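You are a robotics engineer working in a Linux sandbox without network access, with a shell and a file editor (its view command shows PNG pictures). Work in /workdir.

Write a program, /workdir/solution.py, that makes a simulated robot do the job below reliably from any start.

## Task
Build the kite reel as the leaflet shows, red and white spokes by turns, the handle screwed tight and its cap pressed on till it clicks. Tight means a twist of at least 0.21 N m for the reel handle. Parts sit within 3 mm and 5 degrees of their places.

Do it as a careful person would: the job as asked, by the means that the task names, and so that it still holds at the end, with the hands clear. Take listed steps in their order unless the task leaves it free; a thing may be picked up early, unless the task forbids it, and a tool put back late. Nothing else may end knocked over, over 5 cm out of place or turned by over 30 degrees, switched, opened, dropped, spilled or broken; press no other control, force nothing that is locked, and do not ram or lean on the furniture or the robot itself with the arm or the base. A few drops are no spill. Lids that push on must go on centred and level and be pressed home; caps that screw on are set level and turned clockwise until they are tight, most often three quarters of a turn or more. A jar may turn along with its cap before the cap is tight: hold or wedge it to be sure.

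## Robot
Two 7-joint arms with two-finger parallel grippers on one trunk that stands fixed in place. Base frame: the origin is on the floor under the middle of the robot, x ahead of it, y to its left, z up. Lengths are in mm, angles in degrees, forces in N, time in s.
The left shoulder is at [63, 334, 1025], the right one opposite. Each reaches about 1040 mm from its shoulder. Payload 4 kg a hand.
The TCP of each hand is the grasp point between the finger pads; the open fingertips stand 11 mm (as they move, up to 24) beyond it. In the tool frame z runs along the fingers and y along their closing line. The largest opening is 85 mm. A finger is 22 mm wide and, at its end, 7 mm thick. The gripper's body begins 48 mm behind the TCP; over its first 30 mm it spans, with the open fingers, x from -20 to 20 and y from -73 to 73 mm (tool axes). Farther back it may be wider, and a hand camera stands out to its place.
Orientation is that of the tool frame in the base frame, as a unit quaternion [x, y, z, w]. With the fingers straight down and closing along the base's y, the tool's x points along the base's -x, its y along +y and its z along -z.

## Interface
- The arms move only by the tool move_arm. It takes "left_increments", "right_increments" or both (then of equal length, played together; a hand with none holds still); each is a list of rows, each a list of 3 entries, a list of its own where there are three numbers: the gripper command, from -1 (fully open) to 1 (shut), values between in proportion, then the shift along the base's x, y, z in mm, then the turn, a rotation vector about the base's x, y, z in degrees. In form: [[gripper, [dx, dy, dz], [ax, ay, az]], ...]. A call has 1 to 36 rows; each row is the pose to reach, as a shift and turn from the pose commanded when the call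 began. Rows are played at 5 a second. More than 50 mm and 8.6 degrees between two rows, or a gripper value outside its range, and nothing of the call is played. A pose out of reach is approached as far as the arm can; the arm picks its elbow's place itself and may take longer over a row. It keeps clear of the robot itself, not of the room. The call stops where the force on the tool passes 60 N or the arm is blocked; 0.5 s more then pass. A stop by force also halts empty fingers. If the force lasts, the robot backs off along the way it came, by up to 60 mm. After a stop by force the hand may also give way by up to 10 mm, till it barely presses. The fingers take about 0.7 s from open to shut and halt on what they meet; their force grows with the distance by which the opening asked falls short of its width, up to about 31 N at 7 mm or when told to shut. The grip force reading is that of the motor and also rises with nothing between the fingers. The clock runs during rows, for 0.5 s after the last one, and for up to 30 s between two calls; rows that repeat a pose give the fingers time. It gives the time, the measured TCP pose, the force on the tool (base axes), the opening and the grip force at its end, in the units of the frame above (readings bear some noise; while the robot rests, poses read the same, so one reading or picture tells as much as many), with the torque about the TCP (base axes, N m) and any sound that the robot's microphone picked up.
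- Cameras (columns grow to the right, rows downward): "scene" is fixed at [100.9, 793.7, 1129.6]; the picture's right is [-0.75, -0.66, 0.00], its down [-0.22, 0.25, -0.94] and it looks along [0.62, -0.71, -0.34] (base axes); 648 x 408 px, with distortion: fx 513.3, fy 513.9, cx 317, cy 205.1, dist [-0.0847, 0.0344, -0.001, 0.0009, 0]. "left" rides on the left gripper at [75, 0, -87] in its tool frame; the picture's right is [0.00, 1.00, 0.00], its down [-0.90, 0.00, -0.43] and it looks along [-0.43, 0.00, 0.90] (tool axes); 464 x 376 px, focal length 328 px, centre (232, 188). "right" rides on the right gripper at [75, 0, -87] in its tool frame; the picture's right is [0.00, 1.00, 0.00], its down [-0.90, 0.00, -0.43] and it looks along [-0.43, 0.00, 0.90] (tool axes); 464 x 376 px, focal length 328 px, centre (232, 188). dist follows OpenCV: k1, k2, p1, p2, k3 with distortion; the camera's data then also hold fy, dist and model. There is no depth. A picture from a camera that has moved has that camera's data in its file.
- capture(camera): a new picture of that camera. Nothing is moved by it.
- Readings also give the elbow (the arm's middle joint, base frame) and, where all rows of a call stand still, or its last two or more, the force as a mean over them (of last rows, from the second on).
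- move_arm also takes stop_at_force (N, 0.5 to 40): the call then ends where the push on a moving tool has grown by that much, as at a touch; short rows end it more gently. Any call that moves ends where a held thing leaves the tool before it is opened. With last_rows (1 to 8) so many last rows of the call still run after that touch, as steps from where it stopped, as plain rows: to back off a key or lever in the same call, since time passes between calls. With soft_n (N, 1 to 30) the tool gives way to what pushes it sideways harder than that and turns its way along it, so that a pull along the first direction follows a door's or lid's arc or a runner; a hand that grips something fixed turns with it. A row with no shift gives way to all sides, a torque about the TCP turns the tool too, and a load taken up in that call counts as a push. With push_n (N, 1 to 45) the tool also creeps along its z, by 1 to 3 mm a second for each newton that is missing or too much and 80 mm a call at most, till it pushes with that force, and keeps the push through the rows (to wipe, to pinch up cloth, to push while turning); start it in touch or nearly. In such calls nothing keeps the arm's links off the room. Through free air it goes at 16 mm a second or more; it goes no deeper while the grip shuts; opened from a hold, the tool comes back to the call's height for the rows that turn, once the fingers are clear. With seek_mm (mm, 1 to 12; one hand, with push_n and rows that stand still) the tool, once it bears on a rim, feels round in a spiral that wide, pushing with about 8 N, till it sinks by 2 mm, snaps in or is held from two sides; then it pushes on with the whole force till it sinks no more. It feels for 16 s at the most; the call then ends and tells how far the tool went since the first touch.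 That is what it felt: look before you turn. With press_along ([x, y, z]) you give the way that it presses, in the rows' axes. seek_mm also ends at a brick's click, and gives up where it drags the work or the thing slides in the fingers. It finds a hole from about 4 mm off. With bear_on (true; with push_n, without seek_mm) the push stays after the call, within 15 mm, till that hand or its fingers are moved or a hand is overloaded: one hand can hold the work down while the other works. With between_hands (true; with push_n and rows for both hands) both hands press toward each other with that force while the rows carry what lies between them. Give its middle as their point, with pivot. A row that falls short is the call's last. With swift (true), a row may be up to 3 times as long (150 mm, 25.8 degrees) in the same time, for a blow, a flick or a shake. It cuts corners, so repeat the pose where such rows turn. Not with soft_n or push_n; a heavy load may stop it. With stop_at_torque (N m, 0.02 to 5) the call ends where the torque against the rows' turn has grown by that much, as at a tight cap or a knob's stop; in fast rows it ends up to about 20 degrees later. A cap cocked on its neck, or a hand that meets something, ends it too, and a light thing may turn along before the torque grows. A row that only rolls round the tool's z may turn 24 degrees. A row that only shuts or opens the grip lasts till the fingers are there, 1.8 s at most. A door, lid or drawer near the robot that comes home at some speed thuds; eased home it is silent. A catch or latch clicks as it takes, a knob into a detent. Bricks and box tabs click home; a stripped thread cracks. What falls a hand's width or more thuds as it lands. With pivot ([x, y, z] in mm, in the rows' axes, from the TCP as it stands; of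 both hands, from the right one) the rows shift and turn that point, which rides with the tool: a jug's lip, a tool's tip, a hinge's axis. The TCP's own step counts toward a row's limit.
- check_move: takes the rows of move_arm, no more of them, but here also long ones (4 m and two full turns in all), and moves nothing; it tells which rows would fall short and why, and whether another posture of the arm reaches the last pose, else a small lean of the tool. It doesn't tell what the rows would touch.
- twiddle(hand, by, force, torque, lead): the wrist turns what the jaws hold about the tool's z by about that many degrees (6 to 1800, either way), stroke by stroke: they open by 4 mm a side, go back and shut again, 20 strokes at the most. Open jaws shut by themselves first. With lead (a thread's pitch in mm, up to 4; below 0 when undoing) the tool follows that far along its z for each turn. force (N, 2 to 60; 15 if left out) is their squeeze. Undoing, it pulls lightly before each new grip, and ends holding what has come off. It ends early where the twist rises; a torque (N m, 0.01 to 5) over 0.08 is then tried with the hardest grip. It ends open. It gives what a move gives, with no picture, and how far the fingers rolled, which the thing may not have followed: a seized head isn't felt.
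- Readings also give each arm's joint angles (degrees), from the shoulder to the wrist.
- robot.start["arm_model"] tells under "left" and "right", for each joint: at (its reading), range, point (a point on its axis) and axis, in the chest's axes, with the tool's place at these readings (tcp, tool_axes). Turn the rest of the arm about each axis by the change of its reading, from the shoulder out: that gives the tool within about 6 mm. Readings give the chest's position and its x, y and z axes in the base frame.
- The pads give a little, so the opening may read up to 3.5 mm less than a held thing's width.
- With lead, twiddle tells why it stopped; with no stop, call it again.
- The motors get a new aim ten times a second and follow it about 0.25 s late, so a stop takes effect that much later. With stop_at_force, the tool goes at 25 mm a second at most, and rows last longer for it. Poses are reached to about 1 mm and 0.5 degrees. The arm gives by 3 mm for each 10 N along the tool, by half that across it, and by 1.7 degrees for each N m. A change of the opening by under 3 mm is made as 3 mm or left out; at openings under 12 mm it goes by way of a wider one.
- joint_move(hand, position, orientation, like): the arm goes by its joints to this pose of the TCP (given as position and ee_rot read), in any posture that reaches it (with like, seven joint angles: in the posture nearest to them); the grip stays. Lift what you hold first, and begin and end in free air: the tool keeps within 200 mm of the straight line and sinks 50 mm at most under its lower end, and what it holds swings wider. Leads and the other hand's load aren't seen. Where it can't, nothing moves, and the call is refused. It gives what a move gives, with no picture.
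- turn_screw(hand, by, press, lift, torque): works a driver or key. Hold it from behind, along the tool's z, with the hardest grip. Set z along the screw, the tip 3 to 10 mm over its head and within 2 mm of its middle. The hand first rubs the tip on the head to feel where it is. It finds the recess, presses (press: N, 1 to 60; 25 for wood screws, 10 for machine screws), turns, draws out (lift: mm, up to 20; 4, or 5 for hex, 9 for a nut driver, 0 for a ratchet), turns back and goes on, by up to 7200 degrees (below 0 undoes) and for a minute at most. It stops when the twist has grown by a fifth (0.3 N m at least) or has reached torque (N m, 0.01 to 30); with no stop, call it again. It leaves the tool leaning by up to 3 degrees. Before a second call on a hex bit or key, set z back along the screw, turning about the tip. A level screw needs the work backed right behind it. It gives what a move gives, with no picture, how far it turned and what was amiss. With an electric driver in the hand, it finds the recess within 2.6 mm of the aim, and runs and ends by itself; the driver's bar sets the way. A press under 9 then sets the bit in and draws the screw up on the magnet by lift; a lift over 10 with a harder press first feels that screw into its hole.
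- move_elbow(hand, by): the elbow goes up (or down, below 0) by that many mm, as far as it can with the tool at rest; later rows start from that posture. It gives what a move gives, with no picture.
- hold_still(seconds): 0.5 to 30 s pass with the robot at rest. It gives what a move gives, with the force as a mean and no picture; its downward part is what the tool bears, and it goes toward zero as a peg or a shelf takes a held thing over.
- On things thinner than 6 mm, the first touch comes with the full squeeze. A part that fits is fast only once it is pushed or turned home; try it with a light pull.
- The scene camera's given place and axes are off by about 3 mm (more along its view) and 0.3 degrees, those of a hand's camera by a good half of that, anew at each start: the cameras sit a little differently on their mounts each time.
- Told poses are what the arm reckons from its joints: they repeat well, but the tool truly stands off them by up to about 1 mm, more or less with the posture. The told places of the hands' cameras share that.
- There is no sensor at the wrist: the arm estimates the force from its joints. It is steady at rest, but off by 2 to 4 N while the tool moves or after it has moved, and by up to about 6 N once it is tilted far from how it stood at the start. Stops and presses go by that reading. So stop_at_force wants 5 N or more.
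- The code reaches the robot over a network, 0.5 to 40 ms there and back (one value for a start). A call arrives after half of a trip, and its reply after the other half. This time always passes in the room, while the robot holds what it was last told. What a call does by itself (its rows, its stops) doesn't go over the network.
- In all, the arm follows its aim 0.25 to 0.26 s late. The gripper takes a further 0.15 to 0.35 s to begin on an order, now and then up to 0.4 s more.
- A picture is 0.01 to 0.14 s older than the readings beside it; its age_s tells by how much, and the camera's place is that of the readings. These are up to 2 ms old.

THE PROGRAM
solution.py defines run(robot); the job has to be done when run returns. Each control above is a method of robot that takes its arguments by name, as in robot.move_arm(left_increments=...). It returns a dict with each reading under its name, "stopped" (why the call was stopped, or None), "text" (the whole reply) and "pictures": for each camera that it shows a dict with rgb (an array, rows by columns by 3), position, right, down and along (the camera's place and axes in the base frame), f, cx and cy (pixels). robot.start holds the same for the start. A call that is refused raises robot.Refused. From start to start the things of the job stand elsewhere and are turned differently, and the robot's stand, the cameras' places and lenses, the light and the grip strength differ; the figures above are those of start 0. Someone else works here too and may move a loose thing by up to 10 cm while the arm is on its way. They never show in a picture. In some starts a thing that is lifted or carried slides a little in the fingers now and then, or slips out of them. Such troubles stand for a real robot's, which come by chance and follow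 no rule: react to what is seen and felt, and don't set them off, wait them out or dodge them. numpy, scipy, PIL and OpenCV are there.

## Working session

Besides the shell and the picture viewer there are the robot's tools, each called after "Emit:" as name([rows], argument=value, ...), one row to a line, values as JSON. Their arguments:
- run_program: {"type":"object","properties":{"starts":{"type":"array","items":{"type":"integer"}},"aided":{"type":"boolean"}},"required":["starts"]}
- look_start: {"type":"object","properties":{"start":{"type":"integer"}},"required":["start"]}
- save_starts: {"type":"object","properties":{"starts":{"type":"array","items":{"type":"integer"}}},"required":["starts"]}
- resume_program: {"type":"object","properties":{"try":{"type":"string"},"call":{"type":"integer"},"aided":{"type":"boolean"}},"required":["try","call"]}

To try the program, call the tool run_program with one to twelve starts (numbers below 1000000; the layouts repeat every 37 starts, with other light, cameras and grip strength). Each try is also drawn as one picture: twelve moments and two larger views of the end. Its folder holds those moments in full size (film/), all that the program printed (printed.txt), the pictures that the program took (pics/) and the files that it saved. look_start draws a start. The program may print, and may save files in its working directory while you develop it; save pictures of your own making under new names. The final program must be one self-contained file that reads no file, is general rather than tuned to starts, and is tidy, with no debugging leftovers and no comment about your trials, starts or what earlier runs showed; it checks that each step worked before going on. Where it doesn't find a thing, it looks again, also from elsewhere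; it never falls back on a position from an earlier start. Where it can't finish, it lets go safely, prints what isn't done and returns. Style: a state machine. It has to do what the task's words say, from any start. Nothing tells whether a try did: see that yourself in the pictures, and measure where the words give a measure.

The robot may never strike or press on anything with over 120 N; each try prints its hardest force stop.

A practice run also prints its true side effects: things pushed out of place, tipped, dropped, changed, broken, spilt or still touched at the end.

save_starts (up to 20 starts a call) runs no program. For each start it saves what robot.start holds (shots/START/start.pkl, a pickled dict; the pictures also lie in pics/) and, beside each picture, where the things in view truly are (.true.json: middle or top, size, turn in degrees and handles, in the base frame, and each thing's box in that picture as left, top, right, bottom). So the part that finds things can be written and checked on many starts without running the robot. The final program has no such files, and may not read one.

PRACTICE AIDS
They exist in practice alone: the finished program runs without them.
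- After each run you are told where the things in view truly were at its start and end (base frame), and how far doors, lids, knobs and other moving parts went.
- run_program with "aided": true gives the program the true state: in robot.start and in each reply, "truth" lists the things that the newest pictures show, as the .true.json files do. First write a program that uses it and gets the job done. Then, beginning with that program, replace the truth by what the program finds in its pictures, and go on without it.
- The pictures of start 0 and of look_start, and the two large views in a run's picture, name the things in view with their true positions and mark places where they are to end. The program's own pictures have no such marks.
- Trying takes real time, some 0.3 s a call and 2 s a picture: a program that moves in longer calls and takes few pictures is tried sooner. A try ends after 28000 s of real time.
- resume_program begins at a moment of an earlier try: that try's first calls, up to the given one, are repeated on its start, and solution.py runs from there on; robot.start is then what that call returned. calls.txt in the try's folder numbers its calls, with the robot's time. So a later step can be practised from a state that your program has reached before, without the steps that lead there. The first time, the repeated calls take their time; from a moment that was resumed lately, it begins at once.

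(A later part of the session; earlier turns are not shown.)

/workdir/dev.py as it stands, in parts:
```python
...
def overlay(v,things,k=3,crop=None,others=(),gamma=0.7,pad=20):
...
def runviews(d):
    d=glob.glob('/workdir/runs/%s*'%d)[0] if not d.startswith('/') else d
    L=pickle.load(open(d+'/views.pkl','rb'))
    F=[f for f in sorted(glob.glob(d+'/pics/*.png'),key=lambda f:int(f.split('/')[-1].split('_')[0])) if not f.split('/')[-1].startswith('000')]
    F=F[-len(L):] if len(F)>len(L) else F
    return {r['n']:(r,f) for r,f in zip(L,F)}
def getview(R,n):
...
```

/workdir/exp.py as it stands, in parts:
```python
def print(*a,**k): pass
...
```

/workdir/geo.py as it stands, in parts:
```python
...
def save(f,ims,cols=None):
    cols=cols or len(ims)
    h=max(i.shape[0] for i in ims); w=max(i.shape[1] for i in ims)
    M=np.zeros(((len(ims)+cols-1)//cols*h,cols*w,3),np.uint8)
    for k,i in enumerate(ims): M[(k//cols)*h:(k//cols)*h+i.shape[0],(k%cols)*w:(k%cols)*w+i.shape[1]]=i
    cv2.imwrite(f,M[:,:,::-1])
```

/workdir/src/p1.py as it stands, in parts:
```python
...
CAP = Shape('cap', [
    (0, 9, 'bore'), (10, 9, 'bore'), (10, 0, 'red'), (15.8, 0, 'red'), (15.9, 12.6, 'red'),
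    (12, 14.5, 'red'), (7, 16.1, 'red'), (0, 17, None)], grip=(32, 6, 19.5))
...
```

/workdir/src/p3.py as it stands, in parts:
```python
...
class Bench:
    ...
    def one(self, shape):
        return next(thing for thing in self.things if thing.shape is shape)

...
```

```bash
cd /workdir; sed -n 370,710p src/p5.py; cat devhook.py dev.py ed.py build.sh
```

```text
        goals = []
        while len(goals) < 4 and costs.min() < np.inf:
            best = spots[costs.argmin()]
            goals.append((costs.min(), resting_pose(shape, attitude, best)))
            costs[np.linalg.norm(spots - best, axis=1) < 45] = np.inf
        return goals

    def relay(self, thing):
        """Puts the thing, upright if it can stand, where the left hand can take it."""
        on_side = [lying_attitude(yaw) for yaw in (120, 240, 180)]
        if thing.lean < 45 or thing.lean > 135 and thing.shape.two_way:
            choices = [(np.eye(3), UPRIGHT_TILTS, ANY_SPIN)]
        elif thing.lean > 135:
            choices = [(attitude, (135, -135), (0, 180)) for attitude in on_side]
        else:
            choices = [(np.eye(3), RAISING_TILTS, ANY_SPIN)] * (thing.shape not in SPOKES)
            choices += [(attitude, (90, -90, 110, -110, 70, -70), (0, 180)) for attitude in on_side]
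        arms = sorted((self.left, self.right), key=lambda arm: flat_distance(arm.shoulder, thing.middle))
        for (attitude, tilts, spins), arm in itertools.product(choices, arms):
            plan = self.planner.plan(arm, thing, tilts, self.free_goals(thing, attitude), spins, 40)
            if plan is not None:
                self.pick(arm, thing, *plan[:3])
                self.put_down(arm, plan[3], spins)
                return
        raise Fault(f'no way to take the {thing.shape.name}')

    def fetch(self, thing, goal, tilts, spins, lift):
        """Gets the thing into the left hand, held so that it can be brought to the goal."""
        self.set_aside(self.right)
        if self.left.load is thing and self.planner.placing(
                self.left, thing, self.left.hold, goal, spins, lift)[1] is not None:
            return
        self.set_aside(self.left)
        for _ in range(4):
            self.locate(thing)
            self.study(thing)
            plan = self.planner.plan(self.left, thing, tilts, [(0.0, goal)], spins, lift)
            if plan is not None:
                self.pick(self.left, thing, *plan[:3])
                return
            self.relay(thing)
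        raise Fault(f'the {thing.shape.name} could not be brought into reach')

    # ---- fitting parts

    def review(self):
        """Looks again how the load sits in the left hand and where the reel stands."""
        view = self.left.look()
        self.left.measure_hold(view)
        if self.left.load.shape is not DISC:
            self.watch_reel(view)

    def line_up(self, seat, height, spins, drop=0.0):
        """Brings the load over its seat, by this height, and lines it up by pictures. Gives
        the pose of the hand with which it would be seated."""
        arm = self.left
        for _ in range(3):
            goal = (self.bench.base.pose * seat).moved(UP * drop)
            tool = self.hand_pose(arm, goal, spins, height - drop)
            self.travel(arm, tool.moved(UP * (height - drop)))
            self.review()
            tool = self.seated_hand(seat)
            if flat_distance(tool.p, arm.pose.p) < 8:
                break
        if arm.pose.p[2] > tool.p[2] + height + 25:
            arm.go(Pose([*tool.p[:2], arm.pose.p[2]], tool.R))
            if arm.feel_to(tool.moved(UP * (height + 4))):
                raise Fault(f'the {arm.load.shape.name} met something above its place')
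            self.review()
            tool = self.seated_hand(seat)
        if arm.pose.p[2] > tool.p[2] + height + 3:
            arm.go(tool.moved(UP * (height + 1)), 5.0)
        arm.aim(tool.moved(UP * height))
        return tool

    def seated_hand(self, seat):
        """The hand's pose that seats its load, with no more spin than that takes."""
        arm = self.left
        goal = self.bench.base.pose * seat
        spin = bearing_of(goal.R.T @ turn_onto(arm.load.pose.axis, UP) @ arm.load.pose.R[:, 0])
        if arm.load.shape.holes:
            spin -= wrap(spin, 60)
        return goal * Pose([0, 0, 0], turn([0, 0, spin])) * arm.hold.inverse()

    def insert(self, seat, entry, spins, drop=0.0, slack=2.0):
        """Lowers the load, which enters at this height above its seat, until it is home, or is
        to drop the rest of the way. A load that stays up is lined up anew, then felt in."""
        arm = self.left
        for attempt in range(3):
            tool = self.line_up(seat, entry + 4, spins, drop)
            stages = [(max(entry - 5, drop), 1.5), (drop + 3, 5.0), (drop - 2.0 * (drop < 5), 1.5)]
            for height, step in stages:
                goal = tool.moved(UP * height)
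                if arm.pose.p[2] > goal.p[2] + 1 and arm.feel_to(goal, force=9.0, step=step):
                    break
            if attempt > 0 and arm.pose.p[2] - tool.p[2] > entry - 3:
                arm.stay(3, push_n=12.0, seek_mm=4.0, press_along=[0, 0, -1])
                if drop + slack < arm.pose.p[2] - tool.p[2] < entry - 3:
                    arm.feel_to(Pose([*arm.pose.p[:2], tool.p[2] + drop - 1], arm.pose.R), 12.0)
            if arm.pose.p[2] - tool.p[2] < drop + slack or arm.heard_click:
                return
            print(f'the {arm.load.shape.name} stays {arm.pose.p[2] - tool.p[2]:.1f} mm too high')
            arm.go(Pose([*arm.pose.p[:2], tool.p[2] + entry + 14], arm.pose.R), 8.0)
            self.review()
            if arm.load.shape is DISC:
                self.watch_reel(self.look_at_reel(self.right))
        name = arm.load.shape.name
        if arm.load.shape not in SPOKES:
            self.set_aside(arm)
        raise Fault(f'the {name} does not go home')

    def seat_miss(self, thing, seat, view, heights=(0.0,), sure=Bench.LIKELY):
        """How far above its seat the view shows the thing; infinite if it is not there."""
        others, seated = self.bench.known(thing), self.bench.base.pose * seat
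        models = [Thing(thing.shape, seated.moved(UP * height)) for height in heights]
        model = max(models, key=lambda model: judge([view], model, others))
        model.pose = fit_pose([view], model, others, [0.4, 0.4, 3, 0.3, 0.3, 1], 6.0)
        return model.pose.p[2] - seated.p[2] if judge([view], model, others) > sure else np.inf

    def sits(self, thing, seat, entry, slack):
        """Whether the thing, which no hand holds, is in its place. One that hangs above its
        place is noted there, to be taken again."""
        bench, lowest = self.bench, -THREAD_LENGTH * (thing.shape is HANDLE)
        for above, heights in ((0, [0.0]), (230, np.arange(lowest, entry + 3, 3.0))):
            thing.seat = seat
            bench.set_reel(bench.base.pose)
            view = self.look_at_reel(self.left, above)
            if not bench.follow_reel(view):
                thing.lose()
                self.watch_reel(view)
            miss = self.seat_miss(thing, seat, view, heights)
            if lowest - 3 < miss < max(slack, 3):
                thing.seat = seat
                bench.set_reel(bench.base.pose)
                return True
        thing.pose, thing.seat = (bench.base.pose * seat).moved(UP * min(miss, entry)), None
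        if miss == np.inf:
            thing.lose()
        return False

    def fit(self, thing, seat, entry, tilts, spins, drop=0.0, slack=2.0):
        """Takes the thing to its seat on the reel, and makes sure that it sits there."""
        if thing.pose is None and thing.last_seen is not None:
            near = flat_distance(thing.last_seen, (self.bench.base.pose * seat).p) < 12
            if near and self.sits(thing, seat, entry, slack):
                return
        goal = (self.bench.base.pose * seat).moved(UP * drop)
        self.fetch(thing, goal, tilts, spins, entry + 15 - drop)
        self.insert(seat, entry, spins, drop, slack)
        self.let_go(self.left)
        if not self.sits(thing, seat, entry, slack):
            raise Fault(f'the {thing.shape.name} does not sit in its place')

    # ---- the steps

    def base_too_far(self):
        return flat_distance(self.bench.base.pose.p, self.left.shoulder) > 648

    def bring_base(self):
        """Brings the disc with the axle well into the left hand's reach, if it is not there."""
        base, arm = self.bench.base, self.left
        if arm.load is not base:
            self.set_aside(arm)
            self.locate(base)
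            if not self.base_too_far():
                return None
            plan = self.planner.plan(arm, base, UPRIGHT_TILTS, self.free_goals(base, base.pose.R),
                                     ANY_SPIN, 20)
            if plan is None:
                raise Fault('no way to bring the disc with the axle into reach')
            self.pick(arm, base, *plan[:3])
        self.put_down(arm, self.free_goals(base, base.pose.R)[0][1], [0])
        self.watch_reel(self.look_at_reel(arm))
        return 'disc with axle'

    def fit_hub(self):
        return 'disc with axle' if self.base_too_far() else self.fit_on_axle(HUB, drop=9.0)

    def fit_on_axle(self, shape, drop=0.0):
        height, tilts = SEATS[shape], UPRIGHT_TILTS + RAISING_TILTS * (shape in (BEARING, COLLAR))
        self.fit(self.bench.one(shape), Pose(UP * height), AXLE_TIP - height, tilts,
                 HOLE_SPINS if shape.holes else ANY_SPIN, drop)

    def fit_spoke(self, shape, hole):
        loose = [thing for thing in self.bench.things if thing.shape is shape and thing.seat is None]
        thing = min(loose, key=lambda thing: -1 if thing is self.left.load or thing.pose is None
                    else flat_distance(thing.middle, self.bench.base.middle))
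        seat = Pose(SPOKE_CIRCLE * heading(60 * hole) + UP * 5)
        self.fit(thing, seat, 10.0, UPRIGHT_TILTS + RAISING_TILTS, ANY_SPIN)

    def set_handle_on(self):
        height = SEATS[HANDLE] + THREAD_LENGTH
        self.fit(self.bench.one(HANDLE), Pose(UP * height), AXLE_TIP - height, (0, 12), ANY_SPIN)

    def take_handle(self, roll):
        """Puts the open left hand round the handle, its wrist rolled to this angle."""
        arm, handle = self.left, self.bench.one(HANDLE)

        def around():
            held_at = handle.pose.out(UP * (HANDLE.grip_height + HANDLE.grip_depth))
            return Pose(held_at, turn_onto(arm.pose.axis, -UP) @ arm.pose.R)

        if np.linalg.norm(arm.pose.p - around().p) > 8:
            arm.open_to(HANDLE.width + 24)
            self.travel(arm, Pose(around().p, tool_axes(arm.azimuth(handle.middle))))
            self.watch_reel(arm.look())
            arm.go(Pose([*around().p[:2], arm.pose.p[2]], around().R))
            if arm.feel_to(around()):
                raise Fault('the fingers met the handle')
        arm.roll(roll - arm.joints[6])
        arm.aim(around(), 0.7)

    def grip_handle(self):
        self.left.shut()
        if abs(self.left.gap - HANDLE.width) > 3:
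            self.bench.one(HANDLE).lose()
            raise Fault('the fingers did not close on the handle')

    def handle_height(self):
        """Opens the left hand and looks at the reel and the handle. Gives how far the handle
        has still to go down, and how far the reel has turned."""
        bench, handle = self.bench, self.bench.one(HANDLE)
        self.left.open_to(HANDLE.width + 12)
        view, before = self.left.look(), bench.base.pose
        self.watch_reel(view)
        miss = self.seat_miss(handle, Pose(UP * SEATS[HANDLE]), view, np.arange(THREAD_LENGTH + 1), 0.15)
        if miss == np.inf:
            raise Fault('the handle is not to be seen on the axle')
        handle.seat = Pose(UP * (SEATS[HANDLE] + np.clip(miss, 0, THREAD_LENGTH)))
        bench.set_reel(bench.base.pose)
        return miss, turn_of(bench.base.pose.R @ before.R.T)[2]

    def run_handle_down(self):
        """Turns the handle clockwise, stroke by stroke, until it is down or the reel turns along."""
        if self.bench.one(HANDLE).seat is None:
            return 'handle set on'
        for _ in range(9):
            self.take_handle(-135)
            self.grip_handle()
            self.left.roll(270, sink=1.2)
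            to_go, turned = self.handle_height()
            if to_go < (2.0 if abs(turned) > 12 else 0.3):
                return None
        raise Fault('the handle does not go down')

    def holding_pose(self):
        """Where the shut right hand, coming from the side, has a fingertip on the upper disc."""
        arm, disc = self.right, self.bench.disc
        top = disc.pose.out(UP * DISC.holes[1])
        poses = []
        for yaw in arm.azimuth(top) + np.arange(20, 91, 10):
            axes = tool_axes(yaw + 180, -50)
            poses.append(Pose(top - 70 * heading(yaw) - axes @ [11, 0, finger_length(0)], axes))
        return min(poses, key=lambda pose: arm.strain(pose, pose.moved(UP * 30 - 90 * pose.axis)))

    def hold_reel(self, touch):
        """Presses on the upper disc, so that the reel cannot turn."""
        arm = self.right
        arm.shut()
        self.travel(arm, touch.moved(UP * 15 - 90 * touch.axis), alone=False)
        arm.go(touch.moved(UP * 15), 15.0)
        if not arm.feel_to(touch.moved(UP * -8), force=7.0, step=2.0):
            raise Fault('the right hand found nothing to hold down')
        arm.stay(6, push_n=28.0, bear_on=True, press_along=[0, 0, -1])

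    def release_reel(self):
        arm = self.right
        if flat_distance(arm.pose.p, self.bench.base.pose.p) < 130:
            arm.rise(30)
            arm.go(arm.pose.moved(-90 * arm.pose.axis), 20.0)
        self.park(arm)

    def tighten_handle(self):
        """With the reel held down, twists the handle until the pads slip on it."""
        arm = self.left
        self.release_reel()
        if self.bench.one(HANDLE).seat is None:
            return 'handle set on'
        facing_away = Pose(arm.pose.p, tool_axes(bearing_of(self.holding_pose().axis)))
        first_roll = max(arm.posture(facing_away)[0][6] - 24, -135)
        self.take_handle(first_roll)
        self.hold_reel(self.holding_pose())
        tight_strokes = 0
        for _ in range(14):
            self.grip_handle()
            twists = []
            for _ in range(4):
                arm.roll(12)
                twists.append(arm.torque[2])
            to_go, turned = self.handle_height()
            tight_strokes += to_go < 2 and abs(turned) < 4 and np.mean(twists) > TIGHT
            if tight_strokes == 2:
                self.release_reel()
                return None
            self.take_handle(first_roll)
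        raise Fault('the handle does not get tight')

    def set_cap_on(self):
        entry = SEATS[HANDLE] + HANDLE.height - SEATS[CAP]
        self.fit(self.bench.one(CAP), Pose(UP * SEATS[CAP]), entry, UPRIGHT_TILTS + RAISING_TILTS,
                 ANY_SPIN, slack=4.0)

    def press_cap(self):
        """Presses on the cap with the shut fingers until it clicks, and looks that it is home."""
        arm, cap = self.left, self.bench.one(CAP)
        if cap.seat is None:
            return 'cap set on'
        top = cap.pose.out(UP * CAP.height)
        touch = Pose(top + UP * finger_length(0), tool_axes(arm.azimuth(top)))
        arm.shut()
        self.travel(arm, touch)
        arm.aim(touch.moved(UP * 10))
        arm.feel_to(touch, force=7.0, step=2.0)
        for force in (20.0, 32.0):
            arm.stay(8, push_n=force)
            if arm.heard_click:
                break
        arm.rise(30)
        arm.open_to(CAP.width + 14)
        view = self.look_at_reel(arm)
        self.watch_reel(view)
        miss = self.seat_miss(cap, cap.seat, view)
        if miss > 4:
            cap.lose()
        if miss > (2.5 if arm.heard_click else 0.8):
            raise Fault('the cap has not clicked home')
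        return None


def run(robot):
    Job(robot).run()


# ======== development logging (not part of the final program)
import pickle as _pk, time as _tm, traceback as _tb
np.set_printoptions(precision=1,suppress=True,linewidth=220)
_SH={'reel disc with axle':BASE,'reel hub':HUB,'drilled reel disc':DISC,'ball bearing':BEARING,'brass collar':COLLAR,'red spoke':RED_SPOKE,'white spoke':WHITE_SPOKE,'reel handle':HANDLE,'handle cap':CAP}
_S=dict(truth=[],calls=0,clock=0,views=[],job=None)
class _R:
    def __init__(s,r): s.r=r; s.start=r.start; s.Refused=r.Refused
    def __getattr__(s,n):
        f=getattr(s.r,n)
        def g(**k):
            _S['calls']+=1
            r=f(**k)
            if r.get('truth'): _S['truth']=r['truth']
            _S['clock']=r.get('clock',_S['clock'])
            t=_S['text']=r['text']
            if 'heard' in t: print('      #%d'%_S['calls'],[l for l in t.split('\n') if 'heard' in l])
            if r.get('stopped') and 'as much as was asked' not in r['stopped']: print('      #%d'%_S['calls'],r['stopped'][:150])
            if n=='check_move' and 'short' in t: print('      #%d'%_S['calls'],t[:200])
            if n=='joint_move' and _S['calls']>14: print('      #%d joint_move'%_S['calls'])
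            return r
        return g
def _err(t):
    L=[x for x in _S['truth'] if _SH.get(x['name']) is t.shape]
    if t.pose is None: return 'lost'
    if not L: return t.middle
    x=min(L,key=lambda x:np.linalg.norm(np.array(x['centre'])-t.middle))
    return 'err%s lean %.1f/%s'%(t.middle-x['centre'],t.lean,x['tilt'])+(' spin %.1f'%wrap(bearing_of(t.pose.R[:,0])-x['yaw'],60) if t.shape.holes else '')
def _wrap(cls,name,after=None,before=None):
    f=getattr(cls,name)
    def g(s,*a,**k):
        if before: print('   #%d'%_S['calls'],name,before(s,*a,**k))
        r=f(s,*a,**k)
        if after:
            m=after(s,r,*a,**k)
            if m is not None: print('   #%d'%_S['calls'],name,m)
        return r
    setattr(cls,name,g)
def _look(s,v):
    j=_S['job']
    _S['views'].append(dict(n=_S['calls'],side=s.side,tool=(s.pose.p,s.pose.R),gap=s.gap,mount=(s.mount_error.p,s.mount_error.R),truth=_S['truth'],load=s.load and j.bench.things.index(s.load),
        things=[None if t.pose is None else (t.pose.p,t.pose.R) for t in j.bench.things],seats=[t.seat is not None for t in j.bench.things],board=j.bench.board and (j.bench.board.p,j.bench.board.R)))
_wrap(Arm,'look',_look)
_wrap(Job,'calibrate',lambda s,r,arm,d:'%s %s %s %s'%(arm.side,arm.mount_error.p,np.round(turn_of(arm.mount_error.R),2).tolist(),_err(d)))
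_wrap(Job,'study',lambda s,r,t:'%s %s'%(t.shape.name,_err(t)) if t.shape in (CAP,HANDLE,HUB) or t.lean>3 else None)
_wrap(Job,'pick',lambda s,r,arm,t,*a:'%s %s at %s tilt %.0f J7 %.0f gap %.1f hold %s %s'%(arm.side,t.shape.name,arm.pose.p,angle_between(arm.pose.axis,-UP),arm.joints[6],arm.gap,arm.hold.p,_err(t)))
_FH=Arm.fit_hold
def _fh(s,v,t):
    x=_FH(s,v,t); _S['hf']=(x,_J([v],t,[]),_J([v],Thing(t.shape,s.pose*nudge(x,UP*12)*s.hold),[])); return x
Arm.fit_hold=_fh
_wrap(Arm,'measure_hold',lambda s,r,v:'x %s judge %.2f -> %.2f hold %s %s'%(*_S['hf'],s.hold.p,_err(s.load)))
_wrap(Job,'seated_hand',lambda s,r,seat:_S.update(seated=r))
_wrap(Bench,'follow_reel',lambda s,r,v:'%s %.2f %s %.1f %s'%(r,_S['j'],s.base.pose.p,bearing_of(s.base.pose.R[:,0]),_err(s.base)))
_wrap(Job,'insert',lambda s,r,*a,**k:'depth %.1f F %s'%(s.left.pose.p[2]-_S['seated'].p[2],s.left.force))
_wrap(Job,'put_down',lambda s,r,arm,g,*a:'%s %s'%(arm.pose.p,g.p))
_wrap(Job,'seat_miss',lambda s,r,t,*a:'%s %.2f %.1f'%(t.shape.name,_S['j'],r))
_wrap(Job,'handle_height',lambda s,r:'%.1f %.1f free %.2f '%(*r,s.left.torque[2])+str([(x['yaw'],x['centre']) for x in _S['truth'] if x['name'] in('reel handle','reel disc with axle')]))
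_J=judge
def judge(*a):
    _S['j']=_J(*a); return _S['j']
_wrap(Bench,'follow',lambda s,r,t,v,**k:'%s %.2f %s'%(t.shape.name,_S['j'],_err(t)) if _S['j']<0.5 or not r else None)
_wrap(Job,'spot',lambda s,r,t,v:'%s %s'%(t.shape.name,_err(t)))
_wrap(Arm,'roll',lambda s,r,a,**k:'%.2f'%s.torque[2] if a in(12,270) else None)
_CA=Arm.check_arrival
def _ca(s,g):
    try: _CA(s,g)
    except Fault:
        print('      #%d at'%_S['calls'],s.pose.p,'goal',g.p,'ang %.1f'%np.linalg.norm(turn_of(s.pose.R@g.R.T)),s.joints,s.posture(g)[0]); raise
Arm.check_arrival=_ca
_wrap(Job,'travel',lambda s,r,arm,g,**k:'%s %s want %s'%(arm.side,arm.joints,arm.posture(arm.pose)[0]) if abs(arm.joints[4])>90 or arm.joints[5]<20 or abs(arm.joints[2])>80 or abs(arm.joints[6])>150 else None)
_wrap(Arm,'stay',lambda s,r,*a,**k:'%s %s F %s'%(k,s.pose.p,s.force) if k else None)
_wrap(Job,'hold_reel',lambda s,r,t:'%s F %s'%(s.right.pose.p,s.right.force))
def _P(p): return None if p is None else (p.p,p.R)
def _Q(p): return None if p is None else Pose(*p)
def _save(j,n):
    b=j.bench
    d=dict(clock=_S['clock'],where=j.left.pose.p,state=n,calls=_S['calls'],start=_S['start'],things=[(_P(t.pose),_P(t.seat),t.last_seen) for t in b.things],board=_P(b.board),top=b.board_top,
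      arms=[(_P(a.mount_error),a.command,a.load and b.things.index(a.load),_P(a.hold)) for a in (j.left,j.right)],truth=_S['truth'])
    _pk.dump(d,open('state_%d.pkl'%_S['calls'],'wb'))
def run(robot):
    t0=_tm.time(); r=_R(robot); d=None
    if robot.start['clock']>0:
        import glob
        L=[_pk.load(open(f,'rb')) for f in open('/workdir/resume.txt').read().split()]
        d=min(L,key=lambda d:abs(d.get('clock',0)-robot.start['clock'])+np.linalg.norm(np.subtract(d.get('where',robot.start['left_position']),robot.start['left_position'])))
        r.start={**d['start'],**robot.start}; _S['calls']=d['calls']; _S['truth']=d['truth']
    _S['start']={k:v for k,v in r.start.items() if k not in('pictures','truth')}
    j=_S['job']=Job(r)
    if d:
        b=j.bench; j.state=d['state']; b.board=_Q(d['board']); b.board_top=d['top']
        for t,(p,s,l) in zip(b.things,d['things']): t.pose,t.seat,t.last_seen=_Q(p),_Q(s),l
        if b.base.pose is not None: b.set_reel(b.base.pose)
        for a,(m,c,l,h) in zip((j.left,j.right),d['arms']): a.mount_error,a.command,a.load,a.hold=_Q(m),c,None if l is None else b.things[l],_Q(h)
    for n,f in list(j.steps.items()):
        def g(n=n,f=f):
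            print('== %s #%d t=%.0f real=%.0f'%(n,_S['calls'],_S['clock'],_tm.time()-t0))
            _pk.dump(_S['views'],open('views.pkl','wb')); _save(j,n)
            return f()
        j.steps[n]=g
    try: j.run()
    except Exception: print(_tb.format_exc())
    print('end #%d t=%.0f real=%.0f'%(_S['calls'],_S['clock'],_tm.time()-t0))
    _pk.dump(_S['views'],open('views.pkl','wb'))
import pickle,json,glob,sys,time
import numpy as np, cv2
np.set_printoptions(precision=2,suppress=True,linewidth=200)
exec(''.join(open(f).read() for f in sorted(glob.glob('/workdir/src/p[0-9].py'))))
from geo import save
CAM_IN_TOOL=Pose([75,0,-87],Rotation.from_matrix(np.array([[0,1,0],[-0.9034,0,-0.4288],[-0.4288,0,0.9034]]).T).as_matrix())
def loadview(f,gap=85,err=Pose([0,0,0])):
    p=json.load(open(f[:-4]+'.json')); p['rgb']=cv2.imread(f)[:,:,::-1].copy()
    v=View(p,'left' if 'left' in f else 'right',None,gap,err); v.tool=v.told*CAM_IN_TOOL.inverse(); v.raw=p['rgb']; return v
def overlay(v,things,k=3,crop=None,others=(),gamma=0.7,pad=20):
    im=cv2.resize((255*(v.raw/255.)**gamma).astype(np.uint8),None,fx=k,fy=k,interpolation=cv2.INTER_CUBIC)
    allp=[]
    for t in things:
        pts,n,e=v.outline(t,[o for o in list(things)+list(others) if o is not t])
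        px=v.project(t.pose.out(pts)); allp.append(px)
        for q in px: cv2.circle(im,tuple(np.round((q+.5)*k-.5).astype(int)),1 if k>1 else 0,(0,255,0),-1)
    if crop:
        px=np.concatenate(allp)
        if len(px)==0: return im[:10,:10]
        c=(px.min(0)+px.max(0))/2*k; x0=int(np.clip(c[0]-crop/2,0,max(0,im.shape[1]-crop))); y0=int(np.clip(c[1]-crop/2,0,max(0,im.shape[0]-crop)))
        im=im[y0:y0+crop,x0:x0+crop]
    return im
SH={'reel disc with axle':BASE,'reel hub':HUB,'drilled reel disc':DISC,'ball bearing':BEARING,'brass collar':COLLAR,'red spoke':RED_SPOKE,'white spoke':WHITE_SPOKE,'reel handle':HANDLE,'handle cap':CAP}
def resid(views,t,others=()):
    out={}
    for v in views:
        pts,n,e=v.outline(t,others,spacing=2)
        if len(pts)==0: continue
        o,s=v.edge_peaks(v.project(t.pose.out(pts)),n,3)
        w=s*np.exp(-.5*(o/1.5)**2); k=w.argmax(1); i=np.arange(len(k))
        # sign: radial outward
        rad=pts.copy(); rad[:,2]=0
        hole=e==-1
        if hole.any():
            a=np.round(np.arctan2(rad[hole,1],rad[hole,0])/(np.pi/3))*np.pi/3; rad[hole]-=ring(62.,0.,a)
        rad=unit(rad)
        dr=((v.project(t.pose.out(pts+.1*rad))-v.project(t.pose.out(pts)))*n).sum(1)/.1
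        dz=((v.project(t.pose.out(pts+.1*UP))-v.project(t.pose.out(pts)))*n).sum(1)/.1
        for ee in np.unique(e):
            m=e==ee; out.setdefault(ee,[]).append(np.c_[dr[m],dz[m],o[i,k][m],w[i,k][m]])
    for ee in sorted(out):
        d=np.concatenate(out[ee]); A=d[:,:2]*d[:,3:]; b=d[:,2]*d[:,3]
        if ee%2 and ee>0: A[:,1]=0
        x=np.linalg.solve(A.T@A+np.eye(2)*2,A.T@b)
        print('  ', 'holes' if ee<0 else (('side' if ee%2 else 'ring'),tuple(t.shape.corners[ee//2].tolist())),len(d),'str %.2f'%d[:,3].mean(),'dr,dz',x)
def dataset(pat='runs/0[12][09]_start1*/data.pkl'):
    for f in sorted(glob.glob(pat)):
        D=pickle.load(open(f,'rb')); V=[]; T={}
        for d in D:
            v=View(d['pic'],d['hand'],Pose(d['pos'],Rotation.from_quat(d['rot']).as_matrix()),d['gap'],Pose([0,0,0])); v.raw=d['pic']['rgb']; v.hand=d['hand']; V.append(v)
            for t in d['truth'] or []:
                if t['name'] in SH: T[(t['name'],round(t['centre'][1]/24) if 'spoke' in t['name'] else 0)]=t
        yield f.split('/')[1],V,list(T.values())
def truething(t):
    s=SH[t['name']]; c=np.array(t['centre'])
    if t['tilt']<3: return Thing(s,Pose([c[0],c[1],t['foot_top_z'][0]],turn([0,0,t['yaw']])))
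    R=turn([0,0,t['yaw']])@turn([0,t['tilt'],0])
    return Thing(s,Pose(c-R@s.middle,R))
def runviews(d):
    d=glob.glob('/workdir/runs/%s*'%d)[0] if not d.startswith('/') else d
    L=pickle.load(open(d+'/views.pkl','rb'))
    F=[f for f in sorted(glob.glob(d+'/pics/*.png'),key=lambda f:int(f.split('/')[-1].split('_')[0])) if not f.split('/')[-1].startswith('000')]
    F=F[-len(L):] if len(F)>len(L) else F
    return {r['n']:(r,f) for r,f in zip(L,F)}
def getview(R,n):
    r,f=R[n]
    p=json.load(open(f[:-4]+'.json')); p['rgb']=cv2.imread(f)[:,:,::-1].copy()
    v=View(p,r['side'],Pose(*r['tool']),r['gap'],Pose(*r['mount'])); v.raw=p['rgb']
    b=Bench(); b.board=r['board'] and Pose(*r['board'])
    for t,q in zip(b.things,r['things']): t.pose=q and Pose(*q)
    for t,s in zip(b.things,r['seats']):
        if s: t.seat=b.base.pose.inverse()*t.pose
    v.rec=r
    return v,b

def sub(p,a,b,n=1):
    p='/workdir/'+p; s=open(p).read(); assert s.count(a)>=1,(p,a[:60])
    if n==1: assert s.count(a)==1,(p,a[:60],s.count(a))
    open(p,'w').write(s.replace(a,b))
def between(p,a,b,new):
    p='/workdir/'+p; s=open(p).read(); i=s.index(a); j=s.index(b,i) if b else len(s); open(p,'w').write(s[:i]+new+s[j:])
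cd /workdir; if [ "$1" = final ]; then cat src/p[0-9].py > solution.py; else cat src/p[0-9].py devhook.py > solution.py; fi; python3 -c "exec(open('solution.py').read())"
```

```bash
cd /workdir; ls runs | tail; ls runs/027_start65 | head -40; cat runs/027_start65/printed.txt | cut -c1-200 | grep -v "follow_reel True" | head -150
```

```text
023_start39
023_start43
023_start46
024_start37
025_start37
026_start37
027_start42
027_start55
027_start65
027_start83
calls.txt
film
film.png
pics
printed.txt
solution.py
state_0.pkl
state_116.pkl
state_140.pkl
state_156.pkl
state_174.pkl
state_194.pkl
state_214.pkl
state_229.pkl
state_245.pkl
state_311.pkl
state_353.pkl
state_43.pkl
state_482.pkl
state_496.pkl
state_59.pkl
state_80.pkl
state_98.pkl
views.pkl
== survey #0 t=0 real=0
   #30 calibrate right [-0.7  0.9  1.8] [-0.27, 0.01, 0.0] err[-0.2  0.4 -0.2] lean 0.0/0 spin 0.2
   #43 calibrate left [-0.5 -0.4  5.2] [-0.2, 0.08, -0.0] err[ 0.4 -0.5 -0.5] lean 0.1/0 spin -0.1
== disc with axle #43 t=86 real=177
   #51 pick left disc with axle at [673.2  83.1 842.8] tilt 0 J7 -27 gap 9.8 hold [-0.   0.  98.5] err[ 0.3  0.1 -0.2] lean 0.1/0 spin -0.9
   #53 measure_hold x [-0.3  0.1 -0.1 -0.1 -0.  -1.6] judge 0.75 -> 0.74 hold [-0.   0.  98.5] err[0.7 0.1 0.3] lean 0.1/0 spin -0.9
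   #57 put_down [585.3  32.4 842.9] [585.4  32.1 744.2]
== disc with axle #59 t=110 real=233
== hub #59 t=110 real=233
   #60 travel left [-49.8  53.6 -81.4 108.2  45.2  44.7 -26.6] want [ -3.6  24.5   0.  109.2 -42.   43.8  51.4]
   #64 study hub err[ 0.8 -0.8  0.6] lean 0.0/0
   #71 pick left hub at [542.5 147.4 815.2] tilt 0 J7 -43 gap 29.6 hold [ 0.5  0.  70.5] err[ 1.8 -0.5  1.3] lean 0.2/0
   #73 measure_hold x [-0.9 -0.1  0.3  0.   0.3 -0. ] judge 0.54 -> 0.67 hold [ 0.5  0.  70.5] err[ 1.4 -1.   0.4] lean 0.4/0
   #77 insert depth 8.6 F [-1.4  0.1 -1.6]
   #80 seat_miss hub 0.90 0.4
== red spoke 1 #80 t=144 real=324
   #86 pick left red spoke at [664.7 240.5 821. ] tilt 0 J7 7 gap 17.2 hold [ 0.1  0.  77.4] err[ 0.6 -0.4 -1.1] lean 0.1/0
   #88 measure_hold x [-0.6 -0.4  0.9  0.6  0.2 -0. ] judge 0.30 -> 0.45 hold [ 0.1  0.  77.4] err[ 0.6 -1.  -0.7] lean 0.2/1
   #95 insert depth -1.0 F [-0.1 -0.1  1.9]
   #98 seat_miss red spoke 0.76 -0.6
== red spoke 2 #98 t=173 real=398
   #105 pick left red spoke at [664.8 289.1 821. ] tilt 0 J7 10 gap 17.2 hold [ 0.2  0.  77.4] err[ 0.1 -0.2 -1.2] lean 0.1/0
   #107 measure_hold x [-0.5 -0.   0.5 -0.3  0.2 -0. ] judge 0.43 -> 0.44 hold [ 0.2  0.  77.4] err[ 0.3  0.1 -1.4] lean 0.2/0
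   #113 insert depth -0.5 F [-1.7 -1.2  1.1]
   #116 seat_miss red spoke 0.76 0.2
== red spoke 3 #116 t=199 real=475
   #125 pick left red spoke at [665.  433.  820.8] tilt 0 J7 -58 gap 17.2 hold [ 0.5 -0.  77.5] err[ 0.1  0.1 -1.4] lean 0.1/0
   #129 measure_hold x [ 0.3 -0.3  0.6 -0.1  0.3 -0. ] judge 0.36 -> 0.54 hold [ 0.5 -0.  77.5] err[-0.4  0.4 -0.8] lean 0.3/0
   #137 insert depth -0.8 F [0.9 1.1 3.4]
   #140 seat_miss red spoke 0.78 -1.6
== white spoke 1 #140 t=235 real=568
   #146 follow white spoke 0.44 err[ 0.6  0.3 -1.1] lean 0.1/0
   #147 pick left white spoke at [665.4 192.9 821.6] tilt 0 J7 -24 gap 17.2 hold [-1.   0.  77.9] err[ 0.6  0.3 -1.1] lean 0.3/0
   #149 measure_hold x [ 0.9 -0.1 -1.2  0.  -0.2  0. ] judge 0.30 -> 0.30 hold [-1.   0.  77.9] err[ 0.1 -0.4 -0.9] lean 0.3/0
   #153 insert depth -0.9 F [ 0.3 -0.1  0.6]
   #156 seat_miss white spoke 0.83 0.7
== white spoke 2 #156 t=258 real=627
   #160 follow white spoke 0.38 err[-0.   0.2 -0.9] lean 0.1/0
   #163 follow white spoke 0.43 err[-0.2  0.2 -1.2] lean 0.1/0
   #164 pick left white spoke at [664.7 336.8 820.8] tilt 0 J7 -68 gap 17.2 hold [-0.1 -0.  77.3] err[-0.1  0.1 -1.2] lean 0.2/1
   #167 measure_hold x [ 1.  -0.4 -0.3  0.3  0.2 -0. ] judge 0.20 -> 0.30 hold [-0.1 -0.  77.3] err[-0.  -0.  -0.7] lean 0.0/0
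   #171 insert depth -0.6 F [-1.8 -0.5 -2.5]
   #174 seat_miss white spoke 0.58 -1.0
== white spoke 3 #174 t=284 real=698
   #177 follow white spoke 0.49 err[ 0.6 -0.  -0.8] lean 0.1/0
   #180 follow white spoke 0.41 err[ 0.3  0.1 -1. ] lean 0.1/0
   #181 pick left white spoke at [665.8 385.4 820.6] tilt 0 J7 -22 gap 17.9 hold [-0.3  0.  76.8] err[ 0.3  0.4 -1. ] lean 0.0/0
   #184 measure_hold x [ 0.4 -0.6  0.1 -0.3  0.2  0. ] judge 0.23 -> 0.34 hold [-0.3  0.  76.8] err[ 0.1 -0.6 -0.7] lean 0.3/0
   #191 insert depth -0.5 F [0.4 0.5 0.6]
   #194 seat_miss white spoke 0.70 1.1
== drilled disc #194 t=317 real=779
   #201 pick left drilled disc at [ 678.3 -134.4  781.3] tilt 12 J7 -22 gap 43.3 hold [-4.7  0.  36.9] err[ 1.  -1.2 -0.1] lean 0.6/0 spin 0.0
   #203 measure_hold x [ 0.1 -0.1  0.1  0.4 -0.1  0.2] judge 0.74 -> 0.74 hold [-4.7  0.  36.9] err[ 0.8 -1.  -0.3] lean 0.2/1 spin 0.4
   #211 insert depth 0.4 F [0.7 0.5 1.5]
   #214 seat_miss drilled disc 0.92 -0.0
== ball bearing #214 t=346 real=839
   #220 pick left ball bearing at [599.5 294.7 768.6] tilt 0 J7 -40 gap 30.0 hold [-0.2  0.  24.3] err[ 0.3 -0.3  0.8] lean 0.1/0
   #222 measure_hold x [ 0.5 -0.2 -0.8 -0.   1.6  0. ] judge 0.73 -> 0.73 hold [-0.2  0.  24.3] err[ 1.  -0.7 -0.1] lean 0.5/0
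   #226 insert depth 2.5 F [ 1.4 -2.8  2.7]
   #229 seat_miss ball bearing 0.88 0.7
== brass collar #229 t=371 real=895
   #235 follow brass collar 0.43 err[ 0.6 -0.4  0.2] lean 0.0/0
   #236 pick left brass collar at [580.5 373.1 770. ] tilt 0 J7 -33 gap 20.3 hold [ 0.2  0.  25.8] err[0.6 0.  0.2] lean 0.2/0
   #238 measure_hold x [-0.4 -0.1 -0.1  0.   1.4 -0. ] judge 0.26 -> 0.26 hold [ 0.2  0.  25.8] err[ 1.1 -0.9 -0.2] lean 0.2/0
   #242 insert depth 0.1 F [-0.5 -1.2  0.7]
   #245 seat_miss brass collar 0.54 0.5
== handle set on #245 t=398 real=959
   #252 spot handle err[-0.   0.1 -0.1] lean 90.0/90
   #252 study handle err[-0.   0.1 -0.1] lean 90.0/90
   #259 pick right handle at [ 721.8 -339.9  772.2] tilt 0 J7 -48 gap 31.6 hold [-67.2   0.   12.6] err[ 0.5 -0.  -0.1] lean 90.0/90
   #263 measure_hold x [ 0.8  0.2 -0.5 -0.  -0.5 -0.2] judge 0.33 -> 0.52 hold [-67.2   0.   12.6] err[-0.7  0.4 -0.4] lean 89.9/90
   #267 put_down [550.9 214.4 771.5] [586.8 157.4 759.9]
   #275 study handle err[ 0.7  0.2 -0.1] lean 90.0/90
   #282 pick left handle at [553.5 221.  771.1] tilt 28 J7 1 gap 32.0 hold [59.5  0.  44.7] err[ 0.5 -0.9  0. ] lean 90.0/90
   #286 measure_hold x [-2.8  0.3 -0.   0.1  0.6 -0.5] judge 0.27 -> 0.51 hold [57.1 -0.2 44.1] err[ 0.4 -1.4  1. ] lean 1.2/1
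   #290 put_down [564.9 212.6 816.1] [562.  200.2 744. ]
   #296 study handle err[ 0.5 -0.4  0.5] lean 0.0/0
   #303 pick left handle at [563.1 201.9 822.3] tilt 0 J7 -34 gap 32.0 hold [ 0.1  0.  78.4] err[ 0.2 -0.  -0.6] lean 0.3/1
   #305 measure_hold x [ 0.  -0.7  0.4 -0.8  0.2  0. ] judge 0.22 -> 0.36 hold [ 0.1  0.  78.4] err[-0.  -0.3 -0.1] lean 0.1/1
   #308 insert depth -0.1 F [-0.9  0.   1.1]
   #311 seat_miss handle 0.62 -0.7
== handle run down #311 t=511 real=1214
   #319 roll 0.07
   #321 seat_miss handle 0.23 5.1
   #321 handle_height 5.1 -0.4 free 0.06 [(-179.0, [584.0, 34.0, 813.0]), (96.0, [584.0, 34.0, 922.0])]
   #324 roll -0.06
   #326 seat_miss handle 0.31 4.1
   #326 handle_height 4.1 -4.7 free 0.03 [(176.0, [584.0, 33.0, 813.0]), (-173.0, [584.0, 33.0, 921.0])]
   #329 roll -0.08
   #331 seat_miss handle 0.27 2.9
   #331 handle_height 2.9 -4.9 free -0.05 [(171.0, [584.0, 33.0, 813.0]), (-83.0, [584.0, 33.0, 920.0])]
   #338 roll 0.00
   #340 seat_miss handle 0.28 1.7
   #340 handle_height 1.7 0.8 free 0.02 [(172.0, [583.0, 32.0, 813.0]), (6.0, [583.0, 32.0, 919.0])]
   #344 roll -0.03
   #346 seat_miss handle 0.22 0.7
   #346 handle_height 0.7 -4.5 free -0.03 [(168.0, [583.0, 32.0, 813.0]), (97.0, [583.0, 32.0, 918.0])]
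   #351 roll 0.08
   #353 seat_miss handle 0.19 0.1
   #353 handle_height 0.1 -16.1 free 0.09 [(31.0, [582.0, 32.0, 813.0]), (-174.0, [582.0, 32.0, 917.0])]
== handle tight #353 t=599 real=1504
   #363 stay {'push_n': 28.0, 'bear_on': True, 'press_along': [0, 0, -1]} [604.1 -46.3 859. ] F [-5.1 -6.5 28.3]
   #363 hold_reel [604.1 -46.3 859. ] F [-5.1 -6.5 28.3]
   #365 roll 0.25
   #366 roll 0.30
   #367 roll 0.18
   #368 roll 0.06
   #370 seat_miss handle 0.62 -0.2
   #370 handle_height -0.2 0.3 free -0.03 [(32.0, [583.0, 33.0, 813.0]), (161.0, [583.0, 33.0, 917.0])]
   #375 roll 0.16
   #376 roll 0.25
   #377 roll 0.02
   #378 roll 0.29
   #380 seat_miss handle 0.49 -0.2
   #380 handle_height -0.2 0.0 free -0.04 [(32.0, [584.0, 34.0, 813.0]), (161.0, [584.0, 34.0, 917.0])]
   #384 roll 0.07
   #385 roll 0.16
   #386 roll 0.19
   #387 roll 0.23
   #389 seat_miss handle 0.46 -0.3
   #389 handle_height -0.3 -0.1 free -0.02 [(32.0, [585.0, 34.0, 813.0]), (160.0, [585.0, 34.0, 917.0])]
   #393 roll 0.04
   #394 roll 0.43
   #395 roll 0.15
   #396 roll 0.16
   #398 seat_miss handle 0.45 -0.2
   #398 handle_height -0.2 -0.1 free -0.09 [(31.0, [585.0, 35.0, 813.0]), (159.0, [585.0, 35.0, 917.0])]
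   #402 roll 0.02
   #403 roll 0.35
   #404 roll 0.27
   #405 roll 0.18
   #407 seat_miss handle 0.47 -0.3
   #407 handle_height -0.3 -0.2 free 0.04 [(31.0, [585.0, 35.0, 813.0]), (159.0, [585.0, 35.0, 917.0])]
   #411 roll -0.03
   #412 roll 0.28
   #413 roll 0.27
   #414 roll 0.22
   #416 seat_miss handle 0.41 -0.2
   #416 handle_height -0.2 -0.1 free 0.05 [(31.0, [586.0, 35.0, 813.0]), (158.0, [586.0, 35.0, 917.0])]
   #420 roll 0.21
   #421 roll 0.41
   #422 roll 0.24
   #423 roll 0.00
   #425 seat_miss handle 0.37 -0.2
   #425 handle_height -0.2 -0.2 free -0.07 [(31.0, [586.0, 36.0, 813.0]), (158.0, [586.0, 35.0, 917.0])]
   #428 roll 0.10
   #429 roll 0.35
   #430 roll 0.26
   #431 roll 0.10
   #433 seat_miss handle 0.40 -0.3
```

```bash
cd /workdir; cat runs/027_start65/printed.txt | cut -c1-200 | grep -v "follow_reel True" | sed -n '150,220p'; for s in 42 55 83; do echo ---- $s; grep -v "^   #" runs/027_start$s/printed.txt | cut -c1-160; done
```

```text
   #433 seat_miss handle 0.40 -0.3
   #433 handle_height -0.3 -0.2 free 0.02 [(31.0, [586.0, 36.0, 813.0]), (157.0, [586.0, 36.0, 917.0])]
   #437 roll 0.07
   #438 roll 0.30
   #439 roll 0.15
   #440 roll -0.10
   #442 seat_miss handle 0.47 -0.2
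   #442 handle_height -0.2 -0.3 free 0.02 [(31.0, [587.0, 36.0, 813.0]), (156.0, [587.0, 36.0, 917.0])]
   #445 roll 0.20
   #446 roll 0.33
   #447 roll 0.18
   #448 roll 0.01
   #450 seat_miss handle 0.44 -0.3
   #450 handle_height -0.3 -0.2 free -0.01 [(30.0, [587.0, 36.0, 813.0]), (156.0, [587.0, 36.0, 917.0])]
   #454 roll 0.16
   #455 roll 0.36
   #456 roll 0.23
   #457 roll 0.09
   #459 seat_miss handle 0.45 -0.2
   #459 handle_height -0.2 -0.2 free 0.07 [(30.0, [587.0, 36.0, 813.0]), (155.0, [587.0, 36.0, 917.0])]
   #463 roll 0.20
   #464 roll 0.25
   #465 roll 0.22
   #466 roll -0.03
   #468 seat_miss handle 0.45 -0.2
   #468 handle_height -0.2 -0.4 free 0.01 [(30.0, [588.0, 36.0, 813.0]), (154.0, [588.0, 36.0, 917.0])]
   #472 roll 0.20
   #473 roll 0.32
   #474 roll 0.21
   #475 roll 0.13
   #477 seat_miss handle 0.46 -0.2
   #477 handle_height -0.2 -0.3 free 0.01 [(30.0, [588.0, 36.0, 813.0]), (153.0, [588.0, 36.0, 917.0])]
== cap set on #482 t=740 real=2542
   #482 study cap err[-1.3 -0.2  0.5] lean 0.0/0
   #493 pick right cap at [ 557.3 -318.8  769.8] tilt 12 J7 -101 gap 32.0 hold [-1.   0.  25.6] err[0.6 1.  0.1] lean 0.2/0
   #496 measure_hold x [  4.4  -0.6  -2.8   0.1 -13.6  -0.1] judge 0.50 -> 0.66 hold [ 0.2 -0.6 22.2] err[3.6 0.7 4. ] lean 13.5/0
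cap set on: no way to bring the cap to its place
== cap set on #496 t=769 real=2610
cap set on: no place to put the cap down
== cap set on #496 t=769 real=2611
cap set on: no place to put the cap down
== cap set on #496 t=769 real=2613
cap set on: no place to put the cap down
== cap set on #496 t=769 real=2614
cap set on: no place to put the cap down
== cap set on #496 t=769 real=2615
cap set on: no place to put the cap down
== cap set on #496 t=769 real=2617
cap set on: no place to put the cap down
== cap set on #496 t=769 real=2618
cap set on: no place to put the cap down
== cap set on #496 t=769 real=2619
cap set on: no place to put the cap down
not done: cap set on, cap pressed home
clearing the right hand: no place to put the cap down
end #498 t=791 real=2678
---- 42
== survey #0 t=0 real=0
== disc with axle #43 t=89 real=178
== hub #43 t=89 real=178
== red spoke 1 #64 t=122 real=268
== red spoke 2 #84 t=152 real=332
== red spoke 3 #106 t=181 real=409
== white spoke 1 #127 t=212 real=501
== white spoke 2 #147 t=239 real=563
== white spoke 3 #169 t=268 real=634
== drilled disc #190 t=301 real=718
drilled disc: the drilled disc was not where it had been seen
== drilled disc #194 t=310 real=738
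drilled disc: the drilled disc was not where it had been seen
== drilled disc #197 t=314 real=746
== ball bearing #215 t=340 real=808
== brass collar #237 t=375 real=869
== handle set on #256 t=404 real=941
== handle run down #328 t=518 real=1189
== handle tight #373 t=609 real=1480
== cap set on #420 t=674 real=1859
== cap pressed home #460 t=750 real=2021
      #465 ['heard: snap']
the kite reel is built
end #471 t=770 real=2066
---- 55
== survey #0 t=0 real=0
== disc with axle #43 t=91 real=181
== hub #43 t=91 real=181
== red spoke 1 #62 t=122 real=261
== red spoke 2 #81 t=150 real=327
== red spoke 3 #100 t=178 real=397
== white spoke 1 #119 t=207 real=478
== white spoke 2 #139 t=234 real=546
== white spoke 3 #161 t=263 real=615
== drilled disc #182 t=296 real=699
== ball bearing #200 t=324 real=776
== brass collar #219 t=353 real=840
== handle set on #238 t=382 real=907
== handle run down #290 t=465 real=1089
== handle tight #332 t=554 real=1382
== cap set on #371 t=610 real=1677
== cap pressed home #398 t=662 real=1781
      #406 ['heard: snap']
the kite reel is built
end #412 t=685 real=1826
---- 83
== survey #0 t=0 real=0
== disc with axle #43 t=88 real=181
== hub #43 t=88 real=181
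      #59 left hand would fall short: row 26, 27, 28 (row 26: joint 7 at its end (1 is at the shoulder); short by 1.0 mm and 72.0 degrees; another posture of th
hub: it found no way there; nothing moved
== hub #61 t=116 real=237
hub: the reel is not to be seen
== hub #74 t=142 real=305
hub: the reel is not to be seen
== hub #89 t=175 real=385
hub: the reel is not to be seen
== hub #104 t=208 real=480
== red spoke 1 #118 t=238 real=560
== red spoke 2 #134 t=264 real=628
== red spoke 3 #156 t=294 real=708
== white spoke 1 #176 t=324 real=784
== white spoke 2 #195 t=351 real=835
== white spoke 3 #214 t=377 real=893
== drilled disc #236 t=410 real=970
== ball bearing #252 t=437 real=1040
== brass collar #277 t=474 real=1136
== handle set on #293 t=500 real=1194
== handle run down #384 t=638 real=1482
== handle tight #424 t=722 real=1751
== cap set on #454 t=769 real=1972
== cap pressed home #494 t=841 real=2111
      #502 ['heard: snap']
the kite reel is built
end #508 t=863 real=2153
```

```bash
cd /workdir; cat > t1.py <<'E'
from dev import *
R=runviews('027_start65')
ns=sorted(R); print(ns[-14:])
ims=[]
for n in ns[-12:]:
    v,b=getview(R,n)
    cap=b.one(CAP)
    if n>=490 and cap.pose is not None:
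        ims.append(cv2.resize(overlay(v,[cap],k=2),(696,564)))
        print(n,v.side,cap.lean,[ (t['centre'],t['tilt']) for t in v.rec['truth'] if t['name']=='handle cap'])
ims=ims[:4]
while len(ims)<4: ims.append(np.zeros_like(ims[0]))
save('v/a.png',np.vstack([np.hstack(ims[:2]),np.hstack(ims[2:])]))
E
python3 t1.py; cat geo.py | grep -n "def save" -A4
```

```text
[389, 398, 407, 416, 425, 433, 442, 450, 459, 468, 477, 489, 492, 496]
492 right 0.007723118048009419 [([560.0, -316.0, 752.0], 0)]
496 right 0.10495318053461078 [([561.0, 201.0, 767.0], 0)]
28:def save(f,ims,cols=None):
29-    cols=cols or len(ims)
30-    h=max(i.shape[0] for i in ims); w=max(i.shape[1] for i in ims)
31-    M=np.zeros(((len(ims)+cols-1)//cols*h,cols*w,3),np.uint8)
32-    for k,i in enumerate(ims): M[(k//cols)*h:(k//cols)*h+i.shape[0],(k%cols)*w:(k%cols)*w+i.shape[1]]=iTraceback (most recent call last):
  File "/workdir/t1.py", line 13, in <module>
    save('v/a.png',np.vstack([np.hstack(ims[:2]),np.hstack(ims[2:])]))
    ~~~~^^^^^^^^^^^^^^^^^^^^^^^^^^^^^^^^^^^^^^^^^^^^^^^^^^^^^^^^^^^^^^
  File "/workdir/geo.py", line 32, in save
    for k,i in enumerate(ims): M[(k//cols)*h:(k//cols)*h+i.shape[0],(k%cols)*w:(k%cols)*w+i.shape[1]]=i
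                               ~^^^^^^^^^^^^^^^^^^^^^^^^^^^^^^^^^^^^^^^^^^^^^^^^^^^^^^^^^^^^^^^^^^^^^
ValueError: could not broadcast input array from shape (1392,3) into shape (1392,3,3)
```

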